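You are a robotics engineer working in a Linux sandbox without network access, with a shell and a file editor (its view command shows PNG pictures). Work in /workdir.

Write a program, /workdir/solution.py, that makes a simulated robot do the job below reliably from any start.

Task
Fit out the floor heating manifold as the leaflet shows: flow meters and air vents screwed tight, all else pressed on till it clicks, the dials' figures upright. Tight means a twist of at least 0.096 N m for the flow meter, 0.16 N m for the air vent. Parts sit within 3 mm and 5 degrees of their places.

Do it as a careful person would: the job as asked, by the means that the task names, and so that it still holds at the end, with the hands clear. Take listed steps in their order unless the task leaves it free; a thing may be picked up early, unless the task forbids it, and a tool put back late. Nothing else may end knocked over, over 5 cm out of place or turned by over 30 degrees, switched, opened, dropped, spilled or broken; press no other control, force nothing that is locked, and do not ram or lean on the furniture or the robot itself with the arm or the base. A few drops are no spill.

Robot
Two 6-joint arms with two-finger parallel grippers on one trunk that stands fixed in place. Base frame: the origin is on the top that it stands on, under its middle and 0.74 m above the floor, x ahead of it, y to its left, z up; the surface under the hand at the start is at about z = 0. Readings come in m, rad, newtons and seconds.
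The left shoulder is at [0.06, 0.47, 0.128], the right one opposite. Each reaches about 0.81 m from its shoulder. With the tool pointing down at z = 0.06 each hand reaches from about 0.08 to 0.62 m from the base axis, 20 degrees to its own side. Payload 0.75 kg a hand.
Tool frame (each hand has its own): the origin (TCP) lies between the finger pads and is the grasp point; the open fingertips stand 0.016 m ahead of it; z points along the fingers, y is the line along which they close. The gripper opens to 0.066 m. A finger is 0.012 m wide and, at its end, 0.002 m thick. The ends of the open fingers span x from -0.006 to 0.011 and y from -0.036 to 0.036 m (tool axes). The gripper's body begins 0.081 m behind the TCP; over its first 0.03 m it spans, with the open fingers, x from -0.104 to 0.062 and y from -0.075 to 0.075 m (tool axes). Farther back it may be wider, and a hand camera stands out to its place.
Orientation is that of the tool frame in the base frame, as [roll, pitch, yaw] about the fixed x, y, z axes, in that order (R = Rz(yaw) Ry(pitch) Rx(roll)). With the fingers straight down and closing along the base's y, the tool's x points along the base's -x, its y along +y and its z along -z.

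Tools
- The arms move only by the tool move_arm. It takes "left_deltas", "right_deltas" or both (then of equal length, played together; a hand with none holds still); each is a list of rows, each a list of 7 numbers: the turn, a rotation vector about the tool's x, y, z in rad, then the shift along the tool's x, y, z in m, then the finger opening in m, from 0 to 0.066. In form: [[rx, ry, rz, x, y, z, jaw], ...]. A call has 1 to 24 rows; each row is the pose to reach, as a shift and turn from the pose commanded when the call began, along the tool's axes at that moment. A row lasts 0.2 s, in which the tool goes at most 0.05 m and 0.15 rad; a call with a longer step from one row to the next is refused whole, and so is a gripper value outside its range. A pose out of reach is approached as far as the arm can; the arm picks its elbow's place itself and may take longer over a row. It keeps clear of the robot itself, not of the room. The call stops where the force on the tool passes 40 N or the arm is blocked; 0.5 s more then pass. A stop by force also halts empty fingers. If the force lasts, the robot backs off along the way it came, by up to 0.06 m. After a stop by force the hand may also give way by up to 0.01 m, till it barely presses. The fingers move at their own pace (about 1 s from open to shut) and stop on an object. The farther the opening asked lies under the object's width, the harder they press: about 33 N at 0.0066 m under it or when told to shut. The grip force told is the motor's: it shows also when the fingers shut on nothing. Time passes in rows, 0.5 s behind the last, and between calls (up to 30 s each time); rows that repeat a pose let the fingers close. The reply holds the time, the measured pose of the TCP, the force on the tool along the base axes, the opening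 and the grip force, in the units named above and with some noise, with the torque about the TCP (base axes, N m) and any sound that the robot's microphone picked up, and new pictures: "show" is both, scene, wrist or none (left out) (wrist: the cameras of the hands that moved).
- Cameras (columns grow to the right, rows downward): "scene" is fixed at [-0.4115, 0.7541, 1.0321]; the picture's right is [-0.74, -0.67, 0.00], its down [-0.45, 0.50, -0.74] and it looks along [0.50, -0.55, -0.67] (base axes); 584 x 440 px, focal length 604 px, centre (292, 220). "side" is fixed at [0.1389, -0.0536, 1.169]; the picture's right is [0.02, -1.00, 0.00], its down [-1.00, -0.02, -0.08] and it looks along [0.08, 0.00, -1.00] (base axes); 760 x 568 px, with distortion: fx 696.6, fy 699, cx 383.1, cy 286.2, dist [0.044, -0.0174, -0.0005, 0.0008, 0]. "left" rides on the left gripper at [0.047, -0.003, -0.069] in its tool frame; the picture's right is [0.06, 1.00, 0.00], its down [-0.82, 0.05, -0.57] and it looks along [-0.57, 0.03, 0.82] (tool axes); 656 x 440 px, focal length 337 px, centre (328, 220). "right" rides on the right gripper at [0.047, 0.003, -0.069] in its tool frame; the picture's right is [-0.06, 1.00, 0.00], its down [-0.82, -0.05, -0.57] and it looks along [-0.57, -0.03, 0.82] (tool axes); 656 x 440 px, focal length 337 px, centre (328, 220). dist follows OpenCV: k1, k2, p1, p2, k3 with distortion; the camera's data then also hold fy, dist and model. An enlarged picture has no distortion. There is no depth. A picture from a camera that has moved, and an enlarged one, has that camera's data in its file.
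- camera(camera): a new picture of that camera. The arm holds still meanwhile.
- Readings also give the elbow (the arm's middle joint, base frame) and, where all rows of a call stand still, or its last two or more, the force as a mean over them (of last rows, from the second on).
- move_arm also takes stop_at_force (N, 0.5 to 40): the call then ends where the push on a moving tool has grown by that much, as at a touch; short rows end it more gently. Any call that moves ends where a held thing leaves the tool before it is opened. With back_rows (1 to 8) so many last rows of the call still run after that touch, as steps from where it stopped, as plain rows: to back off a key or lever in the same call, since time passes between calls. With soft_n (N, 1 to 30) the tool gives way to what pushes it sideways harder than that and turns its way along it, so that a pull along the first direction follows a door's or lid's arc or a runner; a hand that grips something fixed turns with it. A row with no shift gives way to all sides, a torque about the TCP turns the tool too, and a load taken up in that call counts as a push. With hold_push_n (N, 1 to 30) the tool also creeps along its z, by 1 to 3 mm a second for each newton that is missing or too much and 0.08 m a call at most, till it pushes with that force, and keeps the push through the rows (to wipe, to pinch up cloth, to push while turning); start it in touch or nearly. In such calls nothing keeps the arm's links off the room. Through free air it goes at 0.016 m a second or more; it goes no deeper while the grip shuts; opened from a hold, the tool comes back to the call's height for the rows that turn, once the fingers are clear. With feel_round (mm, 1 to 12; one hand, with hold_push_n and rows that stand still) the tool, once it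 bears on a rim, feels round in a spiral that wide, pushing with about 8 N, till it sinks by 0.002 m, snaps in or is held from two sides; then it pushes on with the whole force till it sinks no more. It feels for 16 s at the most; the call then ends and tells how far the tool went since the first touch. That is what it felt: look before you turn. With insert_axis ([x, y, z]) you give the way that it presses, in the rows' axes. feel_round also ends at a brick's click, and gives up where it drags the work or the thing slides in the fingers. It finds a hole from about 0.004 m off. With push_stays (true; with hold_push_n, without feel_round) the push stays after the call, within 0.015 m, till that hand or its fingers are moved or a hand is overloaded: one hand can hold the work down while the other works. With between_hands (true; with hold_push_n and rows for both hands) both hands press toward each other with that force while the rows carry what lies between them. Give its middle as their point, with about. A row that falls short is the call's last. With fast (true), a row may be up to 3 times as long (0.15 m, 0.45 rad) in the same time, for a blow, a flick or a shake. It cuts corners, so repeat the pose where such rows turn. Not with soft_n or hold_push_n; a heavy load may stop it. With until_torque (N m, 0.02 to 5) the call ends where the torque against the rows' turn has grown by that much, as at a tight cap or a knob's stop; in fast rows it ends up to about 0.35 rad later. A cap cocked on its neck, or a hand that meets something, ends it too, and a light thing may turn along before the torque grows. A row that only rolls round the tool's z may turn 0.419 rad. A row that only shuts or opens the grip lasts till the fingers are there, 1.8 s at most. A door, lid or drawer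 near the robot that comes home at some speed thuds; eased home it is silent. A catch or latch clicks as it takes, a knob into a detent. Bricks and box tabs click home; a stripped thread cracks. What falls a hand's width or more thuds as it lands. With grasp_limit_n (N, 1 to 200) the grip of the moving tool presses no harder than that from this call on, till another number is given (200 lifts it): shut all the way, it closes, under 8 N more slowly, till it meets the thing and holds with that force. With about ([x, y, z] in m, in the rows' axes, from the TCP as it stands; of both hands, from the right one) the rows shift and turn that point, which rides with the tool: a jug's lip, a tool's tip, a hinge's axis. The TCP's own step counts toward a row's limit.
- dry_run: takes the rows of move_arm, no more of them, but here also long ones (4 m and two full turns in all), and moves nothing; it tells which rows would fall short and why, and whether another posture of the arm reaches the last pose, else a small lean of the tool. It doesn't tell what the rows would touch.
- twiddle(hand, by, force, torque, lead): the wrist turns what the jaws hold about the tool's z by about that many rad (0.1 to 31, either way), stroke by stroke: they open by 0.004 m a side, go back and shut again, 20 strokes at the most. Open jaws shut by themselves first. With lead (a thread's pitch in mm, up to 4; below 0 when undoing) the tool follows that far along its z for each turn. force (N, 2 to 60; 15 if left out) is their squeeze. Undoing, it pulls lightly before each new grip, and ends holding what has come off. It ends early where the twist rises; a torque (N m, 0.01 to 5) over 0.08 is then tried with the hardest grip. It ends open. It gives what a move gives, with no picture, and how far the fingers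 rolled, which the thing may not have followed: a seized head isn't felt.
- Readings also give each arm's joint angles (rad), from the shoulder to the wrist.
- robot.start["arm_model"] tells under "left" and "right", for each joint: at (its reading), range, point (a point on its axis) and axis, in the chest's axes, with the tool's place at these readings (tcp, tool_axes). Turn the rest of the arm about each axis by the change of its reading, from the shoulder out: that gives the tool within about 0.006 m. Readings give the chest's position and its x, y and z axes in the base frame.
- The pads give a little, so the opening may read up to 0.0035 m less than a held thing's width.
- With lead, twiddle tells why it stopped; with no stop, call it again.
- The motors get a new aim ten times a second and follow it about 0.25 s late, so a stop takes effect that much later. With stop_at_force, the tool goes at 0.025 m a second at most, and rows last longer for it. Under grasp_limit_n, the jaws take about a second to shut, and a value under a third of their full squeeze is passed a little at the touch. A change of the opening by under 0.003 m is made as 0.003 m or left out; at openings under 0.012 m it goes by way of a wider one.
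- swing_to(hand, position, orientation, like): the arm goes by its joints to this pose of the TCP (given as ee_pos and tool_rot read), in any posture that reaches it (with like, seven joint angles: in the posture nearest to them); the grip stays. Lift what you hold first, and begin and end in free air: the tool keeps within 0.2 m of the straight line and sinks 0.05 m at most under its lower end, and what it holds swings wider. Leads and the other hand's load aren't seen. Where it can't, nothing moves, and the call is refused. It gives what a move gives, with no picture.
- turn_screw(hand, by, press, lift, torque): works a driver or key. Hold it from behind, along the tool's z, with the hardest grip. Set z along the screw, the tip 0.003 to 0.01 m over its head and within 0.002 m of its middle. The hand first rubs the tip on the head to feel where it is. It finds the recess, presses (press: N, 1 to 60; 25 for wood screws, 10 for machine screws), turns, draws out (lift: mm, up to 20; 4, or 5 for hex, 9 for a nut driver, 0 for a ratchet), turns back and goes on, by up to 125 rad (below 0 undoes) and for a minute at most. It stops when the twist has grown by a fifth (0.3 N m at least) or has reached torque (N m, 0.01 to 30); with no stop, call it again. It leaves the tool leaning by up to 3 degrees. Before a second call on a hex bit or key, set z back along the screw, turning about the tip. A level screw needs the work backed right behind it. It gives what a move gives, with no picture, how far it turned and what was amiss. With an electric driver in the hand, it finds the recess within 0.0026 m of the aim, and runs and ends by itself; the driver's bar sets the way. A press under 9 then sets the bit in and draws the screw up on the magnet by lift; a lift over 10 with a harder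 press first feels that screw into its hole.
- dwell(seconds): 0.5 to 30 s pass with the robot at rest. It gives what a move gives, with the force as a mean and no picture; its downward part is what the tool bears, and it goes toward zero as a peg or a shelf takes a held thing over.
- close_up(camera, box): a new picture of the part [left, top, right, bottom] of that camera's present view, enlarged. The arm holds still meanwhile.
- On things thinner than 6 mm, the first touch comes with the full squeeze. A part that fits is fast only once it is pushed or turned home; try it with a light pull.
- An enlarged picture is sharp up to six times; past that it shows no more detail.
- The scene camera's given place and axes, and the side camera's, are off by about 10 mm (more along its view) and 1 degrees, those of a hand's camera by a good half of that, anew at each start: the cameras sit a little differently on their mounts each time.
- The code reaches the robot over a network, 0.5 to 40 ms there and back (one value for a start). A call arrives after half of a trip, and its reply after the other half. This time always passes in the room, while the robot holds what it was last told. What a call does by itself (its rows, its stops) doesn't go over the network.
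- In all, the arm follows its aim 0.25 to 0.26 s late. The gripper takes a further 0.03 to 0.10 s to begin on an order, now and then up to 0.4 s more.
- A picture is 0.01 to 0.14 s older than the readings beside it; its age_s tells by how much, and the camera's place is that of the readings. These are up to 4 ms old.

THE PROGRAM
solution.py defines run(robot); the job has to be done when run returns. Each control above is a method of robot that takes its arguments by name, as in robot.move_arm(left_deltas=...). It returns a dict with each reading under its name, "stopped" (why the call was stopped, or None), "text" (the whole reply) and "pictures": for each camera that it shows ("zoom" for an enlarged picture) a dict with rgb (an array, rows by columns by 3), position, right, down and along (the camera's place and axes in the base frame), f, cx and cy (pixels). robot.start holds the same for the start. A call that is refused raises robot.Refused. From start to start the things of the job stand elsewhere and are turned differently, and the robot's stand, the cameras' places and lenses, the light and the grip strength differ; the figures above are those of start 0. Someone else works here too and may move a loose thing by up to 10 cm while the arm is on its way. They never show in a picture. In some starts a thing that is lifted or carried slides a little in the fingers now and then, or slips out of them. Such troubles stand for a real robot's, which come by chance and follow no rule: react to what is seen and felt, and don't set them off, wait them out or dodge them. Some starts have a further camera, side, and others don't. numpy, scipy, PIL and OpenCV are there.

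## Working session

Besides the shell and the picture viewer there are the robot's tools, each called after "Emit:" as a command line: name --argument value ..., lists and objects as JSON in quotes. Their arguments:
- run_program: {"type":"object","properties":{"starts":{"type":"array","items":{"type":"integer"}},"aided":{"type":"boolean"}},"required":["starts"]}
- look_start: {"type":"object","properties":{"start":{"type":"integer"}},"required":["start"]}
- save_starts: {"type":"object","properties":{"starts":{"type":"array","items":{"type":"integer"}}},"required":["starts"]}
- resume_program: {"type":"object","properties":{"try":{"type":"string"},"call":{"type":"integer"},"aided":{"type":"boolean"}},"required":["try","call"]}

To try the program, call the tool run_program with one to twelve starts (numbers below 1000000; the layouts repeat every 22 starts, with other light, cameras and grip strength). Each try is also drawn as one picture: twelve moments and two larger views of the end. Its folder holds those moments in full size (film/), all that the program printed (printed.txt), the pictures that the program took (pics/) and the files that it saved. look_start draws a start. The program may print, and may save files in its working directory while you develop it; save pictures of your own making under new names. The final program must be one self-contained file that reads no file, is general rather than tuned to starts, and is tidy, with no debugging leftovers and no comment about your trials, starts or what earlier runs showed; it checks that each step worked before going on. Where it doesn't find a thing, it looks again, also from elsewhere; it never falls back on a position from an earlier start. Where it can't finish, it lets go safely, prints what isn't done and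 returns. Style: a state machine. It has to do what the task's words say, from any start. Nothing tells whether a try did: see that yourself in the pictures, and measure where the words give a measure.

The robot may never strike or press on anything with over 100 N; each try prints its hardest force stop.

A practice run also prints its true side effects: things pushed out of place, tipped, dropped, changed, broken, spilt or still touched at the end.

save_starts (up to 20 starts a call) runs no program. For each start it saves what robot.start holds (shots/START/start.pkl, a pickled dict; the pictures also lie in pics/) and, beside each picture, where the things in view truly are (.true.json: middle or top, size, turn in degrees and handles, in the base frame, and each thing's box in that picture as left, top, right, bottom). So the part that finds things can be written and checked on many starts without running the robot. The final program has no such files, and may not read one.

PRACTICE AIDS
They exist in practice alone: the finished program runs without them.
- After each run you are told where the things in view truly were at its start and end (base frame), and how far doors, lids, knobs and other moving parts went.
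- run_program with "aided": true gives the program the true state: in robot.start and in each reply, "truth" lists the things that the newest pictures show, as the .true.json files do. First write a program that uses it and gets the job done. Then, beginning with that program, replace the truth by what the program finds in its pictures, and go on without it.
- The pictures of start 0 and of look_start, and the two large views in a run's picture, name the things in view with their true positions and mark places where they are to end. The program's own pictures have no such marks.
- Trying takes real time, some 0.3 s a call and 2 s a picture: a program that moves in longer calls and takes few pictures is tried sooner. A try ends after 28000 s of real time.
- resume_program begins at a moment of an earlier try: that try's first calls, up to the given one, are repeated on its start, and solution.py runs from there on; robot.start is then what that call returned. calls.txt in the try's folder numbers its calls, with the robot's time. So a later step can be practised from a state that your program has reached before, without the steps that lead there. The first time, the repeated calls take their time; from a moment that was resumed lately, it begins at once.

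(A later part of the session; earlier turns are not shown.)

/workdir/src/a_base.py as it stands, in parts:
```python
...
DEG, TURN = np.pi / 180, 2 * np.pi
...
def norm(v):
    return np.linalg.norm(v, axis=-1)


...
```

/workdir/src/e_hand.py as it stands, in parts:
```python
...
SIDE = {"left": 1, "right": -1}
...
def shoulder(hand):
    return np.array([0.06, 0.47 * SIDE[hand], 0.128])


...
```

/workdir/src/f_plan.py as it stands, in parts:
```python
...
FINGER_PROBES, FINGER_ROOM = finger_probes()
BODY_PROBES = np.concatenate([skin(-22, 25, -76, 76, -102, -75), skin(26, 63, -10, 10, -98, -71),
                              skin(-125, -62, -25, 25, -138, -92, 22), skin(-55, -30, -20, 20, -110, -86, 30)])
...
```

```bash
cd /workdir && cat src/d_view.py src/d_xfind.py
```

```text
# ---------------------------------------------------------------- pictures

@dataclass
class Fit:
    pose: Pose
    information: np.ndarray  # on a twist about the pivot, from the picture alone
    share: float             # of the edge points in view that were found
    count: int               # of the edge points in view

    @property
    def worth(self):
        return self.share * self.count ** 0.4


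class View:
    """A picture, the pose of its camera (right, down, along) and the pixels that the hand hides."""

    def __init__(self, picture, camera):
        self.rgb = picture["rgb"]
        self.f, self.centre = picture["f"], np.array([picture["cx"], picture["cy"]]) - 0.5
        self.camera, self.anchored = camera, False
        self.hidden = np.zeros(self.rgb.shape[:2], np.uint8)
        self.size = np.array(self.rgb.shape[1::-1])
        level = max(float(np.median(self.rgb[::8, ::8].max(2))), 60.0)
        self.smooth = cv2.GaussianBlur(self.rgb.astype(np.float32) / level, (0, 0), 0.7)

    def project(self, points):
        local = self.camera.inv(points)
        return local[..., :2] / np.maximum(local[..., 2:], 1e-3) * self.f + self.centre

    def rays(self, pixels):
        flat = (np.asarray(pixels, float) - self.centre) / self.f
        return np.concatenate([flat, np.ones_like(flat[..., :1])], -1) @ self.camera.R.T

    def on_level(self, pixels, height):
        rays = self.rays(pixels)
        return self.camera.p + rays * (height - self.camera.p[2]) / np.minimum(rays[..., 2:], -1e-3)

    def hide(self, points, margin=3):
        """Marks the hull of these points as hidden."""
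        depth = self.camera.inv(points)[:, 2] - 0.02
        ahead, behind = depth > 0, depth <= 0
        if not ahead.any():
            return
        share = (depth[ahead, None] / (depth[ahead, None] - depth[behind]))[..., None]
        cuts = points[ahead, None] + share * (points[behind] - points[ahead, None])
        hull = cv2.convexHull(self.project(np.r_[points[ahead], cuts.reshape(-1, 3)]).round().astype(np.int32))
        cv2.fillConvexPoly(self.hidden, hull, 1)
        cv2.polylines(self.hidden, [hull], True, 1, 2 * margin)

    def shows(self, pixels, border=2):
        inside = ((pixels >= border) & (pixels <= self.size - 1 - border)).all(-1)
        return inside & (self.at(self.hidden, pixels) == 0)

    def at(self, image, pixels):
        index = np.clip(np.rint(pixels), 0, self.size - 1).astype(int)
        return image[index[..., 1], index[..., 0]]

    def trace(self, edges):
        """The edge points in view, their pixels and their outward normals in the picture."""
        pixels = self.project(edges.point)
        keep = self.shows(pixels)
        edges, pixels = edges[keep], pixels[keep]
        along = unit(self.project(edges.point + 1e-4 * edges.along) - pixels)
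        normals = np.c_[along[:, 1], -along[:, 0]]
        outward = ((self.project(edges.point + 1e-4 * edges.out) - pixels) * normals).sum(1)
        return edges, pixels, normals * np.where(outward < 0, -1, 1)[:, None]

    def crossings(self, pixels, normals, material, reach):
        """Offsets along each normal at which the material seems to end, and their strengths."""
        offsets = np.arange(-reach - 2, reach + 3)
        sideways = np.c_[normals[:, 1], -normals[:, 0]]
        line = pixels[:, None] + offsets[None, :, None] * normals[:, None]
        values = 0
        for side in (-1.2, 0, 1.2):
            where = (line + side * sideways[:, None]).astype(np.float32)
            values = values + cv2.remap(self.smooth, where, None, cv2.INTER_LINEAR, borderMode=cv2.BORDER_REPLICATE)
        values = np.einsum("ijk,ik->ij", values, MIX[material]) / 3
        slope = (values[:, 2:] - values[:, :-2]) / 2
        left, middle, right = slope[:, :-2], slope[:, 1:-1], slope[:, 2:]
        peak = (middle > left) & (middle >= right) & (middle > 0.008) & self.shows(line[:, 2:-2], 1)
        fine = 0.5 * (left - right) / np.minimum(left - 2 * middle + right, -1e-9)
        strength = np.where(peak, middle ** 2 / (middle ** 2 + 0.03 ** 2), 0)
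        best = np.argsort(-strength, 1)[:, :4]
        return np.take_along_axis(offsets[2:-2] + np.clip(fine, -1, 1), best, 1), np.take_along_axis(strength, best, 1)

    def fit(self, edges_at, pose, pivot, spread, reaches=(8, 3)):
        """Moves a model onto its edges in the picture.

        edges_at(pose) gives the model's edges. The columns of spread are the twists
        about the pivot by which the pose may be off, one standard deviation each.
        """
        start, state = pose, np.zeros(spread.shape[1])
        for reach in reaches:
            edges, pixels, normals = self.trace(edges_at(pose))
            if len(edges) < 12:
                return Fit(pose, np.zeros((6, 6)), 0.0, len(edges))
            offsets, strengths = self.crossings(pixels, normals, edges.material, reach)
            local = self.camera.inv(edges.point)
            pull = np.c_[normals, -(normals * local[:, :2]).sum(1) / local[:, 2]] * (self.f / local[:, 2:])
            pull = pull @ self.camera.R.T
            slopes = np.c_[np.cross(edges.point - pivot - (spread @ state)[3:], pull), pull]
            rows, base = slopes @ spread, state
            for width in np.geomspace(reach * 0.6, max(0.8, reach * 0.15), 8):
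                miss = offsets - (rows @ (state - base))[:, None]
                odds = strengths * np.exp(-0.5 * (miss / width) ** 2)
                odds = odds / (odds.sum(1, keepdims=True) + 0.15)
                weight, trust = odds.sum(1), 0.25 / width ** 2
                normal = trust * (rows.T * weight) @ rows + np.eye(len(state))
                state = state + np.linalg.solve(normal, trust * rows.T @ (odds * miss).sum(1) - state)
            pose = start.twisted(spread @ state, pivot)
        found = (np.minimum(2 * strengths, 1) * (np.abs(miss) < 1.3)).max(1)
        return Fit(pose, trust * (slopes.T * weight) @ slopes, float(found.mean()), len(edges))

    def search(self, edges, reach, turns=(0,), scales=(1,), shrink=2, keep=3):
        """The best slides of a model across the picture, as (pixels before, pixels after) of its edge points."""
        edges, pixels, normals = self.trace(edges)
        if len(edges) < 12:
            return []
        pick = np.linspace(0, len(edges) - 1, min(len(edges), 250)).astype(int)
        edges, pixels, normals = edges[pick], pixels[pick], normals[pick]
        small = cv2.resize(self.smooth, None, fx=1 / shrink, fy=1 / shrink, interpolation=cv2.INTER_AREA)
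        free = cv2.resize(self.hidden, small.shape[1::-1], interpolation=cv2.INTER_NEAREST) == 0
        span = int(np.ceil(reach / shrink))
        sectors = np.rint(np.arctan2(normals[:, 1], normals[:, 0]) / (np.pi / 6)).astype(int) % 12
        maps = {}
        for material in set(edges.material):
            mixed = small @ MIX[material]
            du, dv = (cv2.Sobel(mixed, cv2.CV_32F, *order, scale=1 / 8) for order in ((1, 0), (0, 1)))
            for sector in set(sectors[edges.material == material]):
                c, s, _ = heading(sector * np.pi / 6)
                slope = np.maximum(c * du + s * dv - np.abs(c * dv - s * du), 0)
                value = np.where(free, slope / (slope + 0.03), 0.15).astype(np.float32)
                maps[material, sector] = np.pad(cv2.GaussianBlur(value, (0, 0), 1.0), span, constant_values=0.15)
        middle, results = pixels.mean(0), []
        for angle in turns:
            for scale in scales:
                moved = middle + scale * (pixels - middle) @ turn(angle * Z)[:2, :2].T
                cells = np.clip((moved + 0.5) // shrink, 0, np.array(small.shape[1::-1]) - 1).astype(int)
                total = sum(maps[m, s][v:v + 2 * span + 1, u:u + 2 * span + 1]
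                            for m, s, (u, v) in zip(edges.material, sectors, cells))
                peaks = np.argwhere(total == cv2.dilate(total, np.ones((7, 7))))
                results += [(total[v, u], moved + (np.array([u, v]) - span) * shrink) for v, u in peaks]
        results.sort(key=lambda result: -result[0])
        chosen = []
        for _, after in results[:60]:
            if len(chosen) < keep and all(norm(after - other).mean() > 2.5 * shrink for other in chosen):
                chosen.append(after)
        return [(edges.point, after) for after in chosen]

    def locate(self, edges_at, pose, pivot, spread, reach, **options):
        """Like fit, for a model that may be up to reach pixels off."""
        best = Fit(pose, np.zeros((6, 6)), 0.0, 0)
        for points, pixels in self.search(edges_at(pose), reach, **options):
            state = np.zeros(spread.shape[1])
            for _ in range(3):
                images = [self.project(Pose().twisted(spread @ (state + nudge), pivot)(points)).ravel()
                          for nudge in np.r_[[0 * state], 0.01 * np.eye(len(state))]]
                rows = (np.array(images[1:]) - images[0]).T / 0.01
                trust = 2.0 / len(points)
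                state = state + np.linalg.solve(trust * rows.T @ rows + np.eye(len(state)),
                                                trust * rows.T @ (pixels.ravel() - images[0]) - state)
            shift = spread @ state
            result = self.fit(edges_at, pose.twisted(shift, pivot), pivot + shift[3:], spread, (10, 5, 3))
            best = max(best, result, key=lambda fit: fit.worth)
        return best


# ---------------------------------------------------------------- finding loose parts

# For each material, the mean and the spread of red over green, blue over green and brightness,
# all as logarithms and against the colour of the table ("bright").
COLOURS = np.array([
    [(-0.03, 0.07, -1.10), (0.055, 0.07, 0.38)],
    [(0.80, -0.06, -0.90), (0.24, 0.12, 0.50)],
    [(-0.45, 0.50, -0.30), (0.18, 0.18, 0.45)],
    [(0.20, -0.65, -0.45), (0.12, 0.22, 0.50)],
    [(-0.03, 0.085, 0.15), (0.04, 0.035, 0.30)],
    [(0.08, -0.17, 0.15), (0.055, 0.08, 0.25)],
    [(0.00, -0.01, -0.10), (0.025, 0.025, 0.28)]], np.float32)
DARK, WHITE, WOOD, TABLE = map(MATERIALS.index, ("dark", "white", "wood", "bright"))
TOPS = ((0.0, None), (BOARD_TOP * MM, Solids(BENCH_SOLIDS[:1])), (BLOCK_TOP * MM, Solids(BENCH_SOLIDS[1:2])))


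def well_seen(points, eye):
    distance = norm(points - eye)
    return (distance < 0.5) & (eye[2] - points[..., 2] > 0.5 * distance)


def best_of(parts):
    return max(filter(None, parts), key=lambda part: part.merit, default=None)


class Finder:
    """Finds loose parts in one view: by their colours first, and then by their edges."""

    def __init__(self, view, standing, on_table):
        """standing: the solids that are no loose parts. on_table(points): whether they lie where parts can be."""
        self.view, self.eye, self.standing = view, view.camera.p, Solids(standing)
        hand = view.hidden.copy()
        for hull in self.standing.hulls()[2:] + BENCH_CAPS:
            view.hide(hull, 3)
        self.blocked = view.hidden > 0
        for hull in self.standing.hulls()[:2]:
            view.hide(hull, 1)
        bare, view.hidden = view.hidden == 0, hand
        pixels = np.stack(np.meshgrid(*map(np.arange, view.size)), -1)[::4, ::4]
        points = view.on_level(pixels, 0)
        ground = cv2.resize((on_table(points) & well_seen(points, self.eye)).astype(np.uint8), view.size) > 0
        smooth = cv2.GaussianBlur(view.rgb.astype(np.float32), (0, 0), 0.8)
        table = bare & ground if (bare & ground).sum() > 5000 else hand == 0
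        logs = np.log((smooth + 8) / (np.median(smooth[table][::7], 0) + 8))
        colour = logs @ np.float32([[1, 0, 1 / 3], [-1, -1, 1 / 3], [0, 1, 1 / 3]])
        odds = np.array([(1 + (((colour - mean) / spread) ** 2).sum(2) / 6) ** -4.5 / spread.prod() ** 0.7
                         for mean, spread in COLOURS])
        self.odds = odds / odds.sum(0)
        self.odds[DARK] += self.odds[WHITE] * np.clip(0.7 - 4 * colour[..., 2], 0, 1)  # gloss on black
        self.seeds = (self.odds[WOOD] + self.odds[TABLE] < 0.3) & ground & ~self.blocked

    def edges_of(self, kind):
        def edges_at(pose):
            edges = kind.shape.edges(pose, self.eye)
            return edges[~self.standing.covers(edges.point, self.eye)]
        return edges_at

    def colour_match(self, part):
        """The share of the part that is in sight, and the share of that which has the part's colours."""
        points, materials, areas = part.kind.shape.seen_dots(part.pose, self.eye)
        pixels = self.view.project(points)
        seen = self.view.shows(pixels) & ~self.standing.covers(points, self.eye)
        odds = self.view.at(self.odds.transpose(1, 2, 0), pixels)[np.arange(len(points)), materials]
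        return (areas * seen).sum() / (areas.sum() + 1e-9), (areas * seen * odds).sum() / ((areas * seen).sum() + 1e-9)

    def dropped(self, part, level):
        """The part slid along the line of sight till it lies on this level."""
        ray = part.middle - self.eye
        return Part(part.kind, part.pose.shifted(ray * (level - part.lowest) / ray[2]))

    def refine(self, part, least_in_sight=0.35):
        """The part moved onto its edges, or None where it is not seen."""
        tips = part.propped or part.kind in DIALS and 0.1 < part.tilt < 1.2
        tipping = unit(np.cross(Z, part.pose.axis)) * tips
        spread = np.c_[np.diag([0.02, 0.02, 0.12, 4 * MM, 4 * MM, 1.5 * MM]), np.r_[0.1 * tipping, 0, 0, 0]]
        fit = self.view.fit(self.edges_of(part.kind), part.pose, part.middle, spread, (6, 6, 3) if tips else (6, 3))
        found = Part(part.kind, fit.pose)
        in_sight, match = self.colour_match(found)
        if in_sight < least_in_sight or match < 0.5 or fit.share < 0.45 or match + fit.share < 1.2:
            return None
        spin = part.pose.twist_to(fit.pose)[:3]
        pose = part.pose.turned(spin @ tipping * tipping, part.middle).turned(spin[2] * Z, part.middle)
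        found = self.dropped(Part(part.kind, pose.shifted(found.middle - part.middle)), part.lowest)
        found.doubt = norm(found.middle - self.eye) ** 2 * 0.05 / in_sight ** 2
        if part.propped and part.kind not in DIALS and not -5 * MM < self.room_round(found) < 4 * MM:
            return None
        found.merit = match * fit.share * in_sight ** 0.3 * found.likelihood
        found.dbg = (match, fit.share, in_sight)
        return found

    def room_round(self, part):
        return self.standing.gaps(part.pose(part.kind.shape.dots[0][::3])).min()

    def again(self, part):
        """The part, if it is still about where it was."""
        reach = (10 * MM + part.doubt) * self.view.f / norm(part.middle - self.eye)
        found = [self.refine(part)]
        if not found[0] or found[0].merit < 0.6:
            for points, pixels in self.view.search(self.edges_of(part.kind)(part.pose), reach, keep=2):
                before, after = (self.view.on_level(where.mean(0), part.middle[2])
                                 for where in (self.view.project(points), pixels))
                found.append(self.refine(Part(part.kind, part.pose.shifted(after - before))))
        return best_of(found)

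    def claim(self, part):
        """Takes the part's pixels out of the search."""
        outline = cv2.convexHull(self.view.project(part.pose(part.kind.shape.hull)).round().astype(np.int32))
        mask = cv2.fillConvexPoly(np.zeros(self.seeds.shape, np.uint8), outline, 1)
        self.blocked |= mask > 0
        self.seeds &= cv2.dilate(mask, np.ones((7, 7))) == 0

    def guesses(self, seed, kinds):
        """The kinds and poses that best explain the colours round a pixel."""
        view, margin = self.view, 200
        evidence = np.where(self.blocked, 0, 1.7 * self.odds[:WOOD] - 0.7 + 0.5 * self.odds[WOOD])
        evidence = np.pad(evidence, ((0, 0), (margin, margin), (margin, margin)))
        steps = np.arange(-27, 28, 3) * MM
        shifts = np.array([(x, y, 0) for x in steps for y in steps if math.hypot(x, y) < 28 * MM])
        odds, guesses = self.odds[:WOOD, seed[1], seed[0]], []
        for kind in kinds:
            if odds[kind.shape.dots[2]].max() < 0.5 * odds.max():
                continue
            for tilt in kind.rests:
                middle = view.on_level(seed, kind.at_rest(Z, tilt, 0).middle[2])
                slides = np.rint(view.project(middle + shifts) - view.project(middle)).astype(int)
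                best = (0, kind, None)
                for bearing in np.arange(0, 180 if kind.two_way else 360, 18 if tilt % 180 else 360) * DEG:
                    pose = kind.at_rest(middle, tilt, bearing).pose
                    points, materials, areas = kind.shape.seen_dots(pose, self.eye, 2)
                    pixels = np.rint(view.project(points)).astype(int) + slides[:, None] + margin
                    pixels = np.clip(pixels, 0, view.size + 2 * margin - 1)
                    scores = evidence[materials, pixels[..., 1], pixels[..., 0]] @ areas
                    if scores.max() > best[0]:
                        best = (scores.max(), kind, pose.shifted(shifts[scores.argmax()]))
                guesses.append(best)
        guesses.sort(key=lambda guess: -guess[0])
        return [Part(kind, pose) for score, kind, pose in guesses[:4] if score > max(3, 0.55 * guesses[0][0])]

    def lies(self, part):
        """The ways for a part to lie that seem much the same to the camera: on any top, or propped on its edge."""
        for level, top in TOPS:
            there = self.dropped(part, level)
            carried = top is None or top.gaps(there.middle[None] * (1, 1, 0)).min() < 0
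            if carried and self.room_round(there) > -6 * MM:
                yield there
        if part.kind in (METER, VENT) and part.tilt > 1 and self.room_round(part) < -2 * MM:
            tipping = unit(np.cross(Z, part.pose.axis))
            for angle in np.outer(np.arange(8, 37, 4), (-1, 1)).ravel() * DEG:
                there = self.dropped(Part(part.kind, part.pose.turned(angle * tipping, part.middle)), 0)
                if self.room_round(there) > -2 * MM:
                    yield there
                    break

    def new_parts(self, kinds):
        """The parts of these kinds among the pixels not yet claimed."""
        parts = []
        for _ in range(24):
            thick = cv2.GaussianBlur(self.seeds.astype(np.float32), (0, 0), 3) * self.seeds
            seed = np.array(np.unravel_index(thick.argmax(), thick.shape))[::-1]
            if thick.max() < 0.4:
                break
            found = best_of(self.refine(there, 0.5) for guess in self.guesses(seed, kinds) for there in self.lies(guess))
            found = found if found and found.merit > 0.42 else None
            if found:
                parts.append(found)
                self.claim(found)
            radius = (4 if found else 14) * MM * self.view.f / norm(self.view.on_level(seed, 0.02) - self.eye)
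            self.seeds &= cv2.circle(np.ones(thick.shape, np.uint8), seed.tolist(), int(radius) + 1, 0, -1) > 0
        return parts


def find_leaflet(views):
    """The leaflet's pose, as the one at which its border is most clearly brighter inside than outside."""
    def votes(poses):
        total = np.zeros(len(poses))
        sides = [np.array([pose(LEAFLET_BORDER.point + side * LEAFLET_BORDER.out) for pose in poses]) for side in (-gap, gap)]
        for view in views:
            hand = view.hidden.copy()
            for hull in BENCH.hulls():
                view.hide(hull, 2)
            inside, outside = (view.project(side) for side in sides)
            grey = cv2.GaussianBlur(view.smooth[..., 2], (0, 0), 1.0)
            step = np.clip(view.at(grey, inside) - view.at(grey, outside), -0.12, 0.12) - 0.03
            total += (step * view.shows(inside) * view.shows(outside)).sum(1)
            view.hidden = hand
        return total

    best, span = np.array([0.24, 0, 0]), np.array([0.09, 0.1, 10 * DEG])
    for counts, gap in (((21, 23, 11), 7 * MM), ((9, 9, 9), 3 * MM)):
        grid = np.stack(np.meshgrid(*map(np.linspace, best - span, best + span, counts)), -1).reshape(-1, 3)
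        scores = votes([Pose([x, y, 0], about_z(angle)) for x, y, angle in grid])
        best, span = grid[scores.argmax()], 2.4 * span / (np.array(counts) - 1)
    return Pose([*best[:2], 0], about_z(best[2])), scores.max()


def read_dial(view, pose):
    """A dial's pose, turned about its axis till its x is the top of its figures, or None if they are not clear.

    Its face has a tick every 15 degrees up to 120 either side of the top, and a figure or the unit every 60.
    """
    angles = np.arange(360) * DEG
    radial = np.c_[np.cos(angles), np.sin(angles), 0 * angles]

    def ink(inner, outer):
        pixels = view.project(pose(np.linspace(inner, outer, 9)[:, None, None] * MM * radial + 30 * MM * Z))
        red = cv2.remap(view.smooth[..., 0], pixels.astype(np.float32), None, cv2.INTER_LINEAR).mean(0)
        shown = view.shows(pixels).all(0)
        return -np.log(red + 0.01), shown

    def match(values, shown, pattern, width):
        def circular(a, b):
            return np.fft.irfft(np.fft.rfft(a) * np.conj(np.fft.rfft(b)), 360)
        window = np.exp(-0.5 * (wrap(angles) / width) ** 2)
        ripple = (values - circular(values * shown, window) / (circular(shown, window) + 1e-6)) * shown
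        return circular(ripple, pattern) / (norm(ripple) * np.sqrt(circular(shown, pattern ** 2).clip(1)) + 1e-9)

    ticks = match(*ink(13.6, 15.4), np.cos(24 * angles) * np.sign(126 * DEG - np.abs(wrap(angles))), 8 * DEG)
    figures = match(*ink(7.5, 12), np.cos(6 * angles), 30 * DEG)
    scores = ticks + 0.5 * figures
    best = scores.argmax()
    rival = scores[np.abs(wrap(angles - angles[best])) > 10 * DEG].max()
    if ticks[best] < 0.35 or scores[best] - rival < 0.08:
        return None
    before, here, after = ticks[np.arange(best - 1, best + 2) % 360]
    return pose @ Pose(R=about_z((best + np.clip(0.5 * (before - after) / min(before - 2 * here + after, -1e-6), -1, 1)) * DEG))
```

```bash
cd /workdir && cat mk.py harness.py h_order.py worlds.py t51.py t53.py ed.py off.py
```

```text
# usage: mk.py [final] | [hook.py ...] [resume=path]
import sys,glob
s=''.join(open(f).read() for f in sorted(glob.glob('/workdir/src/*.py')))
if 'final' not in sys.argv:
    s+=open('/workdir/harness.py').read().replace("print(f\"Could","say(f\"Could")
    s=s.replace('print(f"Could not','say(f"!! Could not')
    for a in sys.argv[1:]:
        s+='\n_RESUME=%r\n'%('/workdir/'+a[7:]) if a.startswith('resume=') else '\n'+open(a).read()
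compile(s,'solution','exec'); open('/workdir/solution.py','w').write(s)


# ================= development harness (not part of the final program)
import os as _os, pickle as _pk, time as _time, sys as _sys, traceback as _tb, json as _json
np.set_printoptions(precision=1, suppress=True, linewidth=200)
_S = {'clock': 0, 'calls': 0, 'n': 0, 'log': []}
def say(*a): print('%.0f #%d' % (_S['clock'], _S['calls']), *a, file=open('dev.txt', 'a'))
def _tw(t): return t * np.r_[[1 / DEG] * 3, [1e3] * 3]
class _Robot:
    def __init__(s, r): s.__dict__.update(r=r, start=r.start, Refused=r.Refused)
    def __getattr__(s, name):
        if name.startswith('__'): raise AttributeError(name)
        def f(**k):
            _S['calls'] += 1
            try: r = getattr(s.r, name)(**k)
            except s.Refused: _S['calls'] -= 1; raise
            _S['clock'] = r.get('clock', _S['clock'])
            extra = [l for l in r['text'].split('\n') if l and not l.startswith(('clock', 'left_', 'right_', 'left joints allow', 'right joints allow', 'chest', 'stops so', 'taken', 'truth'))]
            if extra and name not in ('camera', 'close_up'): say('      !', name, str(extra)[:300])
            return r
        return f
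def _wrap(cls, name, after):
    old = getattr(cls, name)
    def new(s, *a, **k):
        t = _time.process_time(); r = old(s, *a, **k); _S['t' + name] = _S.get('t' + name, 0) + _time.process_time() - t
        after(s, r, *a, **k); return r
    setattr(cls, name, new)
_COL = [(255,0,255),(0,255,0),(255,255,0),(0,255,255),(255,0,0),(0,0,255),(255,0,0)]
def _keep(view, tag, *E):
    im = view.rgb.copy()
    for e in E:
        e, px, n = view.trace(e)
        for p, m in zip(px, e.material): cv2.circle(im, tuple((p * 16).round().astype(int).tolist()), 12, _COL[m], -1, cv2.LINE_AA, 4)
    cv2.imwrite('o%04d_%s.jpg' % (_S['calls'], tag), im[..., ::-1], [1, 88])
def _desc(p): return '%s %s tilt %.0f d%.1f' % (p.kind.name, (p.middle * 1e3).round(), np.arccos(np.clip(p.pose.axis[2], -1, 1)) / DEG, p.doubt * 1e3)
_old_absorb = Calibration.absorb
def _absorb(s, at, pivot, fit): _S['fit'] = '%.2f %d %s' % (fit.share, fit.count, _tw(Pose(pivot).twist_to(fit.pose @ Pose(pivot)))); _old_absorb(s, at, pivot, fit)
Calibration.absorb = _absorb
def _look(s, v, arm):
    say('    look', arm.hand[0], _S['fit'] if v.anchored else 'free'); _S['view'] = v
    _pk.dump(dict(rgb=v.rgb, f=v.f, centre=v.centre, cam=(v.camera.p, v.camera.R), tool=(arm.tool.p, arm.tool.R), jaw=arm.jaw, hand=arm.hand, q=arm.q, bench=s.calibration.state[:4].copy(), leaflet=(s.leaflet.p, s.leaflet.R), state=_S.get('state'),
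                  held=s.held and (s.held.kind.name, s.held.pose.p, s.held.pose.R), seats=[(t.filled, t.done) for t in s.seats], loose=[(p.kind.name, p.pose.p, p.pose.R, p.doubt) for p in s.loose], other=[a.q for a in s.arms]), open('v%04d.pk' % _S['calls'], 'wb'))
_wrap(Room, 'look', _look)
def _scan(s, r, arm, view):
    _keep(view, 'scan', *[p.kind.shape.edges(p.pose, view.camera.p) for p in s.loose]); now = {id(p): _desc(p) for p in s.loose}; was = _S.get('known', {})
    say('    scan missing', [s.missing(k) for k in KINDS], 'interest %.0f' % s.interest.sum(), '+', [d for i, d in now.items() if i not in was], '-', [d for i, d in was.items() if i not in now]); _S['known'] = now; _S.setdefault('refs', []).extend(s.loose)
_wrap(Room, 'scan', _scan)
_old_locate = View.locate
def _locate(s, *a, **k): _S['prev'] = _S.get('last'); f = _S['last'] = _old_locate(s, *a, **k); return f
View.locate = _locate
def _held(s, r, arm, view):
    H = s.held.pose; say('    held', r, '%.2f/%.2f %d' % (_S['prev'].share, _S['last'].share, _S['last'].count), 'slid', _tw((arm.tool @ H).twist_to(_S['last'].pose)), 'mid', s.held.middle * 1e3, 'lean %.1f %.1f' % (np.arctan2(H.axis[0], -H.axis[2]) / DEG, np.arcsin(H.axis[1]) / DEG), 'jaw %.1f' % (arm.jaw * 1e3))
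    _keep(view, 'held', s.held.kind.shape.edges(arm.tool @ H, view.camera.p))
_wrap(Room, 'sight_held', _held)
def _seated(s, r, arm, view, seat, height):
    f = _S['last']; say('    seated', seat.name, r is not None, '%.2f %d' % (f.share, f.count), _tw(seat.at(seat.home).twist_to(f.pose))); _keep(view, 'seated', seat.kind.shape.edges(f.pose, view.camera.p))
_wrap(Room, 'sight_seated', _seated)
def _choose(s, p):
    say('  pick', p and (p.arm.hand, _desc(p.part), 'lean %.0f' % (np.arctan2(-p.grip.axis[0], -p.grip.axis[2]) / DEG), 'spin %.0f' % (p.spin / DEG), 'score %.1f' % (p.score * 1e3)))
_wrap(Chooser, 'choose', _choose)
def _line(s, r, goal, *a, **k):
    if _S.get('state') in ('GRASP', 'SET_DOWN') and k.get('step'): say('      line z %.1f' % (goal.p[2] * 1e3), _tw(goal.twist_to(s.tool))[3:], 'F', s.force)
_wrap(Arm, 'line', _line)
_wrap(Arm, 'press', lambda s, r, tool, point, force: say('      press %.0f' % force, 'z %.1f' % (point[2] * 1e3), _tw(tool.twist_to(s.tool)), 'F', s.force))
def _follow(s, r, path, *a, **k):
    if 'lead' in k: say('      turn %.0f twist %.2f z %.1f jaw %.1f' % (len(path) * 10, s.twist, s.tool.p[2] * 1e3, s.jaw * 1e3), 'F', s.force, 'T', np.array(_S['reply'][s.hand + '_ft_torque']) * 100)
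_wrap(Arm, 'follow', _follow)
_wrap(Space, 'strokes', lambda s, r, *a: say('    strokes', s.arm.hand, 'lean %.0f angle %.0f' % (r.lean / DEG, r.angle / DEG)))
for _c, _n in ((Space, 'route'), (Room, 'next_vantage')): _wrap(_c, _n, lambda *a, **k: None)
class _Pickler(_pk.Pickler):
    def persistent_id(s, o):
        if isinstance(o, _Robot): return 'robot'
        if isinstance(o, Kind): return o.name
        if isinstance(o, State): return 'S:' + o.name
    def reducer_override(s, o):
        if isinstance(o, type) and globals().get(o.__name__) is o and o.__module__ == __name__: return eval, ('__import__("builtins")._G[%r]' % o.__name__,)
        return NotImplemented
class _Unpickler(_pk.Unpickler):
    def persistent_load(s, i): return _S['robot'] if i == 'robot' else State[i[2:]] if i[:2] == 'S:' else next(k for k in KINDS if k.name == i)
import builtins as _b; _b._G = globals()
_old_step = Job.step
def _step(s, state):
    _S['state'] = state.name; say(state.name, s.seat.name if s.seat and state.name in ('INSERT', 'SCREW') else '')
    with open('j%04d.pk' % _S['calls'], 'wb') as f: _Pickler(f).dump((s, state, _S['calls']))
    r = _old_step(s, state)
    return _HOOK(s, state, r)
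Job.step = _step
def _HOOK(job, state, nxt): return nxt
_RESUME = None
def run(robot):
    R = _S['robot'] = _Robot(robot)
    try:
        if _RESUME:
            job, state, _S['calls'] = _Unpickler(open(_RESUME, 'rb')).load(); R.start = _pk.load(open(_os.path.dirname(_RESUME) + '/start.pk', 'rb'))
        else:
            job, state = Job(R), State.LOCATE
        _pk.dump(R.start, open('start.pk', 'wb'))
        job.run(state)
    except Exception:
        say(_tb.format_exc()); print('crashed')
    say({k: round(v) for k, v in _S.items() if k[0] == 't'}, 'cpu', round(_time.process_time()))
_old_take = Arm.take
def _take(s, reply):
    _old_take(s, reply); _S['reply'] = reply
Arm.take = _take
_old_send = Arm.send
def _send(s, aims, **o):
    try: _old_send(s, aims, **o)
    finally:
        with open('moves.pk', 'ab') as f: _pk.dump((_S['calls'], _S.get('state'), s.hand, np.array(aims), s.q, s.force, np.array(_S['reply'][s.hand + '_ft_torque']), s.jaw, _S['clock']), f)
Arm.send = _send

_wrap(Job, 'sink', lambda s, r, offset, rim, floor: say('      sink off', offset[:2] * 1e3, 'rim %+.1f depth %.1f' % ((rim - s.seat.gate) * 1e3, (rim - r) * 1e3), 'at', (s.held_end - s.seat.spot)[:2] * 1e3, 'F', s.arm.force))
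_old_read = read_dial
def read_dial(view, pose):
    r = _old_read(view, pose); say('    dial', r and '%.1f' % (np.arctan2(r.R[1, 0], r.R[0, 0]) / DEG)); return r
_START=int(_os.getcwd().split('start')[-1])
_ORD={0:'survey',1:(VENT,),2:DIALS,3:(RING,ACTUATOR),4:None}[_START//22%5]
def _HOOK(job,state,nxt):
    room=job.room
    if state is State.LOCATE and _ORD=='survey' and nxt is State.PLAN:
        for k in range(14):
            if not any(room.missing(kind)>0 for kind in KINDS): break
            if room.interest.sum()<15: room.wonder()
            v=room.next_vantage()
            if v: room.scan(v[0],job.look_from(*v))
        with open('world.pk','wb') as f: _Pickler(f).dump((job,nxt,_S['calls']))
        return State.END
    if state is State.LOCATE:
        if _ORD: job.room.seats=[s for s in job.room.seats if s.kind in _ORD]
        else: job.room.seats=[s for s in job.room.seats if s.kind is METER][1:3]+[s for s in job.room.seats if s.kind is COLLAR][1:3]
        if _ORD and RING in _ORD: job.room.seats=[job.room.seats[i] for i in (0,3,4,7)]
    if job.mishaps>3 or _S['clock']>450 or job.searches>8: return State.END
    return nxt
exec(open('off.py').read())
def say(*a): pass
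W={int(f.split('start')[1].split('/')[0]):f for f in sorted(_g.glob('runs/0*/world.pk'))}
def world(s):
    job=load(W[s]); room=job.room; room.seats=leaflet_seats()
    keep=[]
    for k in KINDS: keep+=sorted((p for p in room.loose if p.kind is k),key=lambda p:-p.merit)[:k.count]
    room.loose=keep
    for a in room.arms: a.q=REST.copy()
    return job
def lean(g): return np.arctan2(-g.axis[0],-g.axis[2])/DEG
# worlds with true poses for listed kinds
def truth(s):
    T={}
    for f in _g.glob('shots/%d/pics/*.true.json'%s):
        for t in json.load(open(f))['things']: T[(t['name'],tuple(t['centre']))]=t
    return list(T.values())
def clean(s):
    job=load(W[s]); room=job.room; room.seats=leaflet_seats(); Bi=room.calibration.bench().inv
    for a in room.arms: a.q=REST.copy()
    keep=[]; T=[(next(k for k in KINDS if k.name==t['name']),Bi(t['centre']),t) for t in truth(s)]
    near=lambda k,c:min((p for p in room.loose if p.kind is k),key=lambda p:norm(p.middle-c),default=None)
    off=np.median([near(k,c).middle-c for k,c,t in T if near(k,c)],0)*(1,1,0)
    for k,c,t in T:
        p=near(k,c+off)
        if p and norm(p.middle-c-off)<.016 and abs(p.tilt/DEG-t.get('tilt',0))%180<25: keep.append(p)
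        elif t.get('tilt',0)<5: keep.append(k.at_rest(c+off,0,0))
        else: print('   (lost',k.name,(c+off)*1e3,t.get('tilt'),')')
    for k in (VENT,*DIALS): keep+=[p for p in sorted((p for p in room.loose if p.kind is k and abs(p.middle[1])<.6),key=lambda p:-p.merit)[:k.count]]
    room.loose=keep; return job
exec(open('worlds.py').read())
def rich(kind):
    hs={METER:(39,32,47,54),VENT:(34,26,43)}.get(kind)
    if hs: rows=[(h,l,d) for d in (10,13) for h in hs for l in (90,75,105,60,120,45,135)]
    else: rows=[]
    G=grips(*rows)+kind.grips
    return [g@Pose(y*MM*Y) for y in (0,3,-3) for g in G]
if __name__=='__main__':
  for s in map(int,sys.argv[1:]):
    job=clean(s); room=job.room; t0=time.time(); out=[]
    for kind in dict.fromkeys(t.kind for t in room.seats):
        todo=[p for p in room.loose if p.kind is kind]
        while todo:
            C=Chooser(room,kind); res=[]
            for p in todo:
                best=(-1,)
                for arm in room.arms:
                    if norm(room.calibration.bench()(p.middle)-shoulder(arm.hand))>.8: continue
                    for n,g in enumerate(kind.grips+rich(kind)):
                        if best[0]>GOOD: break
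                        sc,spin=best_spin(functools.partial(C.rate_pick,arm,p,g))
                        if spin is not None and sc>best[0]: best=(sc,arm.hand[0],n,lean(g))
                res.append((best,p))
                if best[0]>GOOD: break
            best,p=max(res,key=lambda r:r[0][0]); todo.remove(p); room.loose.remove(p)
            r=min(norm((room.calibration.bench()(p.middle)-shoulder(h))[:2]) for h in HANDS)
            if best[0]<.5*MM: out.append('%s %s t%.0f b%.0f r%.0f: %s'%(kind.name[-6:],(p.middle*1e3).round().astype(int),p.tilt/DEG,np.arctan2(*p.pose.axis[1::-1])/DEG,r*1e3,'NONE' if best[0]==-1 else '%.1f %s l%.0f'%(best[0]*1e3,best[1],best[3])))
        for t in room.seats:
            if t.kind is kind: t.filled=t.done=True
    print(s,'%.0fs'%(time.time()-t0),' | '.join(out),flush=True)
exec(open('t52.py').read().split("if __name__")[0])
from scipy.optimize import minimize
def pts(h,jaw,T):
    fin=FINGER_PROBES+jaw/2*Y; return (T(np.r_[fin,fin*(1,-1,1),BODY_PROBES])-shoulder(h)*(1,1,0))*(1,SIDE[h],1)*1e3
P=np.array([pts(h,j,T) for h,j,az,r,T in S]); nf=2*len(FINGER_PROBES)
def cyl(p,r,z,cx=0):
    a=np.hypot(p[...,0]-cx,p[...,1])-r; b=p[...,2]-z
    return np.hypot(np.maximum(a,0),np.maximum(b,0))+np.minimum(np.maximum(a,b),0)
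def G(x):
    g=np.minimum(cyl(P,x[0],x[1]),cyl(P,x[2],190))
    g[:,:nf]-=x[3]+x[4]*(16-np.tile(FINGER_PROBES[:,2],2)*1e3)/80; g[:,nf:]-=x[5]
    return g
r=minimize(lambda x:np.abs(G(x).min(1)).mean(),[105,72,55,12,5,12],method='Nelder-Mead',options=dict(maxfev=300)); x=r.x; g=G(x)
print(x,np.percentile(g.min(1),[0,1,5,25,50,75,95,99,100]))
j=g.argmin(1); near=P[np.arange(len(P)),j]; e=g.min(1)
allp=np.r_[FINGER_PROBES,FINGER_PROBES,BODY_PROBES]*1e3
im=np.full((800,1500,3),255,np.uint8)
for p,k,ee in zip(near,j,e):
    c=(0,0,255) if k<nf else (255,0,0)
    cv2.circle(im,(int(60+2.5*p[0]),int(400-2.5*p[1])),2,c,-1); cv2.circle(im,(int(400+3*norm(p[:2])),int(790-4*p[2])),2,c,-1)
    cv2.circle(im,(int(1250+2*np.arctan2(p[1],p[0])/DEG),int(400-8*ee)),2,c,-1)
cv2.imwrite('v/a.png',im)
def sub(f,a,b,n=1):
    f='/workdir/src/'+f if not f.startswith('/') else f
    s=open(f).read(); assert a in s,(f,a); open(f,'w').write(s.replace(a,b,n))
def between(f,a,b,new):
    f='/workdir/src/'+f if not f.startswith('/') else f
    s=open(f).read(); i=s.index(a); j=s.index(b,i+1) if b else len(s); open(f,'w').write(s[:i]+new+s[j:])
# offline: load a job checkpoint with the present source
import glob as _g, pickle, time, json, sys, os
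exec(compile(''.join(open(f).read() for f in sorted(_g.glob('/workdir/src/*.py')))+open('/workdir/harness.py').read(),'all_src','exec'))
from mont import mont
def say(*a): print(*a)
class _Fake:
    Refused=KeyError
def load(path):
    f=_Fake(); f.start=pickle.load(open(os.path.dirname(path)+'/start.pk','rb')); _S['robot']=_Robot(f)
    return _Unpickler(open(path,'rb')).load()[0]
def loadview(path):
    d=pickle.load(open(path,'rb'))
    v=View(dict(rgb=d['rgb'],f=d['f'],cx=d['centre'][0]+.5,cy=d['centre'][1]+.5),Pose(*d['cam'])); T=Pose(*d['tool'])
    for k in finger_hulls(d['jaw']): v.hide(T(k),3)
    return v,d
COL={'dark':(255,0,255),'red':(0,255,0),'blue':(255,255,0),'brass':(0,255,255),'white':(255,0,0),'wood':(0,0,255),'bright':(255,0,0)}
def draw(v,E,s=1,im=None):
    if im is None: im=cv2.resize(v.rgb,None,fx=s,fy=s,interpolation=cv2.INTER_CUBIC)
    E,px,n=v.trace(E)
    for p,m in zip(px,E.material): cv2.circle(im,tuple(((p+.5)*s*16-8).round().astype(int).tolist()),14,COL.get(MATERIALS[m],(255,128,0)),-1,cv2.LINE_AA,4)
    return im
```

```bash
cd /workdir && cat t52.py; cat h_x.py; cat t47.py | head -40
```

```text
exec(open('off.py').read())
import re,collections
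D=pickle.load(open('runs/027_start62/dry.pk','rb')); c=collections.Counter(); S=[]
for h,jaw,az,z,R,t in D:
    m=re.search(r'\(row (\d+): ([^;]*); short by ([\d.]+) m and ([\d.]+)',t); c[(int(m[1])>12,m[2]) if m else t[:30]]+=1
    if m and int(m[1])>12 and 'body' in m[2]:
        r=(.21,.17,.13,.09)[int(m[1])-13]+float(m[3]); S.append((h,jaw,az,r,Pose(shoulder(h)*(1,1,0)+r*heading(az)+z*Z,R)))
if __name__=='__main__':
    print(c)
    A={(h,az):r for h,j,az,r,T in S if j>.05}; d=np.array([A[h,az]-r for h,j,az,r,T in S if j<.05 and (h,az) in A])*1e3; print('open minus narrow',np.percentile(d,[0,10,50,90,100]))
    print(np.percentile([s[3]*1e3 for s in S],[0,1,5,25,50,75,100]))
def run(robot):
    rng=np.random.default_rng(2); cal=Calibration(robot.start); arms=[Arm(robot,h,cal) for h in HANDS]
    for a in arms: a.swing(REST)
    out=[]
    for a in arms:
      for az0 in (-75,-25,25):
        a.swing(REST+np.eye(6)[0]*az0*DEG*SIDE[a.hand])
        for jaw in (.066,.024):
            a.set_grip(jaw); r2=np.random.default_rng(az0+100+SIDE[a.hand]); n=0
            while n<110:
                az=(az0+r2.uniform(-25,25))*DEG*SIDE[a.hand]; z=r2.uniform(.012,.04); c=shoulder(a.hand)*(1,1,0)
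                R=turn(np.cross(heading(az),Z)*-r2.choice([0,0,15,30,45])*DEG)@about_z(r2.uniform(0,TURN))@DOWN@about_y(r2.choice([0,0,0,15,-15,30,-30])*DEG)
                if R[2,2]>-.5: continue
                poses=[Pose(c+r*heading(az)+z*Z,R) for r in (.26,.21,.17,.13,.09)]
                qs=[inverse(a.hand,t) for t in poses]
                if any(q is None or (q<JOINT_RANGE[0]+.05).any() or (q>JOINT_RANGE[1]-.05).any() for q in qs[:4]): continue
                if np.abs(qs[0]-qs[3]).max()>1.2: continue
                way=[forward(a.hand,q) for q in np.linspace(a.aim,qs[0],13)[1:]]+poses[1:]
                s=forward(a.hand,a.aim).inv
                rows=np.array([[*turn_vector((s@w).R),*(s@w).p,jaw] for w in way])
                if norm(np.diff(rows[:,:3],axis=0)).max()>2: continue
                try: t=robot.dry_run(**{a.hand+'_deltas':rows.tolist()})['text']
                except robot.Refused as e: t='REF '+str(e)
                out.append((a.hand,jaw,az,z,R,t)); n+=1
      a.swing(REST)
    _pk.dump(out,open('dry.pk','wb'))
exec(open('off.py').read())
import re
D=pickle.load(open('runs/026_start62/dry.pk','rb'))
B=[];F=[]
for p,R,t in D:
    m=re.search(r'\(row (\d+): ([^;]*); short by ([\d.]+) m and ([\d.]+)',t)
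    if not m: F+= [Pose(p+z*Z,R) for z in (.19,.16,.13,.1,.07,.04,.01)]
    elif int(m[1])>20 and 'body' in m[2]:
        z=(.19,.13,.07,.01)[int(m[1])-21]+float(m[3]); B.append(Pose(p+z*Z,R)); F+=[Pose(p+k*Z,R) for k in np.arange(z+.015,.2,.03)]
if __name__=='__main__':
    S=Solids(ROOM_SOLIDS[1:]); fin=FINGER_PROBES+.02*Y
    P=np.r_[fin,fin*(1,-1,1),BODY_PROBES]
    rows=[]
    for T in B:
        g=S.gaps(T(P)); i,j=np.unravel_index(g.argmin(),g.shape); rows.append((i,g.min()*1e3,*(P[j]*1e3),*(T(P[j])*1e3),norm(T.p[:2]-shoulder('left')[:2])*1e3))
    rows=np.array(rows)
    for i in sorted(set(rows[:,0])):
        r=rows[rows[:,0]==i]; print(i,len(r),np.percentile(r[:,1],[0,10,50,90,100]))
        for x in r[np.argsort(-r[:,1])][::max(1,len(r)//12)]: print('   ',x[1:])
```

View /workdir/v/a.png

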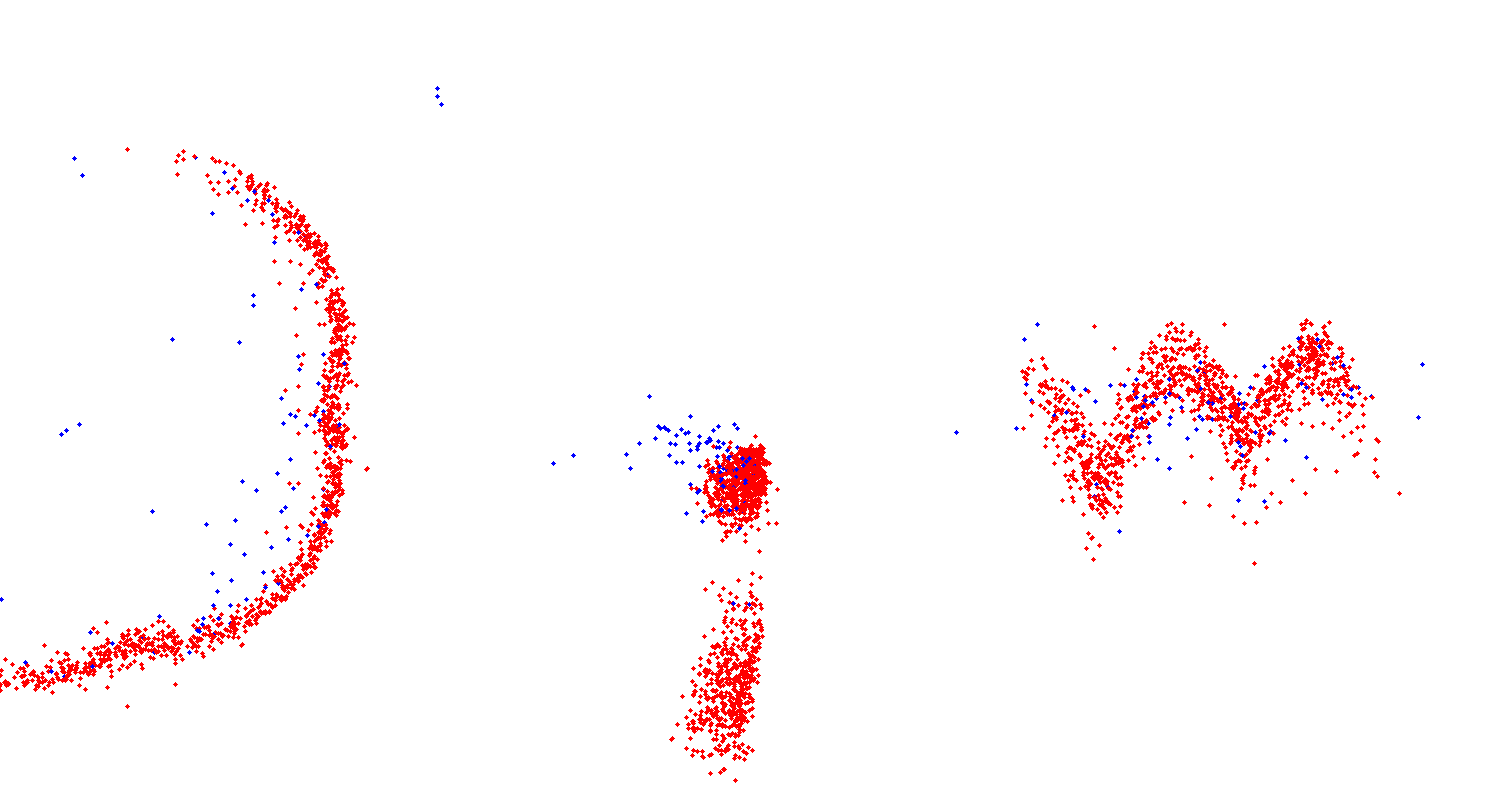

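```bash
cd /workdir && cat > t54.py <<'E'
exec(open('t52.py').read().split("if __name__")[0])
from scipy.optimize import least_squares
def pts(h,jaw,T):
    fin=FINGER_PROBES+jaw/2*Y; return (T(np.r_[fin,fin*(1,-1,1),BODY_PROBES])-shoulder(h)*(1,1,0))*(1,SIDE[h],1)*1e3
P=np.array([pts(h,j,T) for h,j,az,r,T in S]); nf=2*len(FINGER_PROBES)
keep=np.argsort(np.hypot(P[...,0],P[...,1])+np.maximum(P[...,2]-70,0),1)[:,:90]
P=np.take_along_axis(P,keep[...,None],1); isf=keep<nf
depth=np.r_[FINGER_PROBES[:,2],FINGER_PROBES[:,2],BODY_PROBES[:,2]][keep]*1e3
def bx(p,x0,x1,hy,z):
    d=np.stack([np.maximum(x0-p[...,0],p[...,0]-x1),np.abs(p[...,1])-hy,p[...,2]-z],-1)
    return norm(np.maximum(d,0))+np.minimum(d.max(-1),0)
def cyl(p,r,z,cx=0):
    a=np.hypot(p[...,0]-cx,p[...,1])-r; b=p[...,2]-z
    return np.hypot(np.maximum(a,0),np.maximum(b,0))+np.minimum(np.maximum(a,b),0)
def G(x):
    g=np.minimum(bx(P,-200,x[0],x[1],x[2]),bx(P,-200,x[3],x[4],x[2]))
    return g-np.where(isf,x[5]+x[6]*(16-depth)/80,x[7])
r=least_squares(lambda x:G(x).min(1),[60,50,30,-20,60,45,5,45],loss='soft_l1',f_scale=1.5); x=r.x; g=G(x)
print(x,np.percentile(g.min(1),[0,1,5,25,50,75,95,99,100]))
j=g.argmin(1); near=P[np.arange(len(P)),j]; e=g.min(1)
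im=np.full((800,1500,3),255,np.uint8)
for p,k,ee in zip(near,isf[np.arange(len(P)),j],e):
    c=(0,0,255) if k else (255,0,0)
    cv2.circle(im,(int(60+2.5*p[0]),int(400-2.5*p[1])),2,c,-1); cv2.circle(im,(int(500+3*p[2]),int(400-16*ee)),2,c,-1)
    cv2.circle(im,(int(1250+2*np.arctan2(p[1],p[0])/DEG),int(400-16*ee)),2,c,-1)
cv2.imwrite('v/a.png',im)
E
python3 t54.py
```

```text
[ 45.8  31.3  43.6 -11.   46.3  61.9  12.9  60.3] [-25.7 -17.1  -7.7  -2.6   0.    2.5   6.4  10.5  16.3]
```

View /workdir/v/a.png

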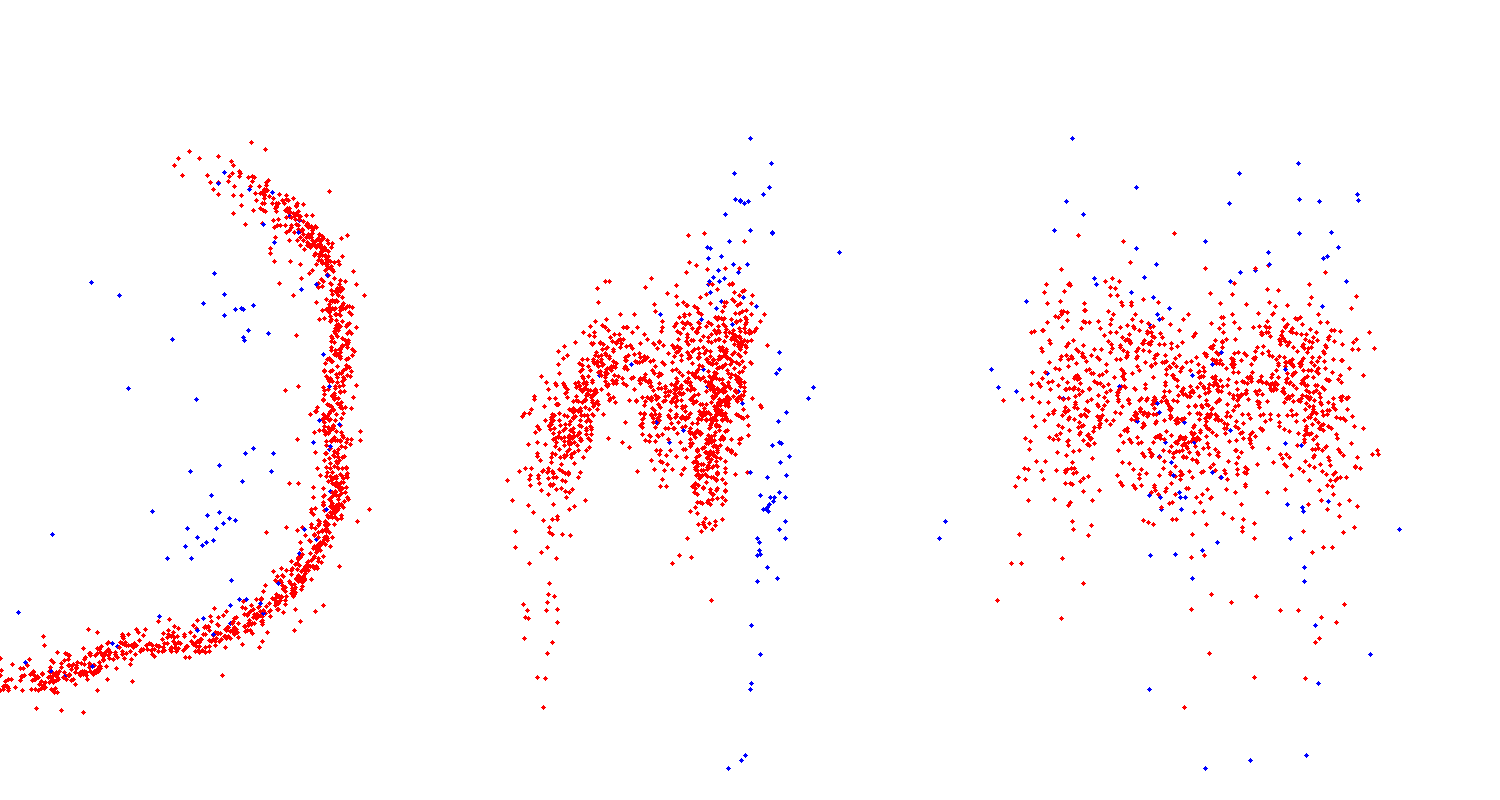

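```bash
cd /workdir && cat > t55.py <<'E'
s=open('t54.py').read()
exec(s.split("def G(x)")[0])
def prism(p,x1,hy,r,z):
    d=np.stack([p[...,0]-x1,np.abs(p[...,1])-hy],-1); a=norm(np.maximum(d,0))+np.minimum(d.max(-1),0)-r; b=p[...,2]-z
    return np.hypot(np.maximum(a,0),np.maximum(b,0))+np.minimum(np.maximum(a,b),0)
def G(x):
    g=np.minimum(prism(P,x[0],x[1],x[2],x[3]),prism(P,x[4],x[5],x[2],x[3]))
    return g-np.where(isf,x[6]+x[7]*(16-depth)/80,x[8])
r=least_squares(lambda x:G(x).min(1),[45,30,50,74,-15,45,14,6,14],loss='soft_l1',f_scale=1.5); x=r.x; g=G(x)
exec("print(x,"+s.split("print(x,")[1])
E
python3 t55.py
```

```text
[  39.3   26.4  234.6  247.   -14.6   39.3 -165.5    3.4 -165.4] [-18.3 -12.4  -5.3  -1.8   0.1   1.8   3.9   6.3  17.1]
```

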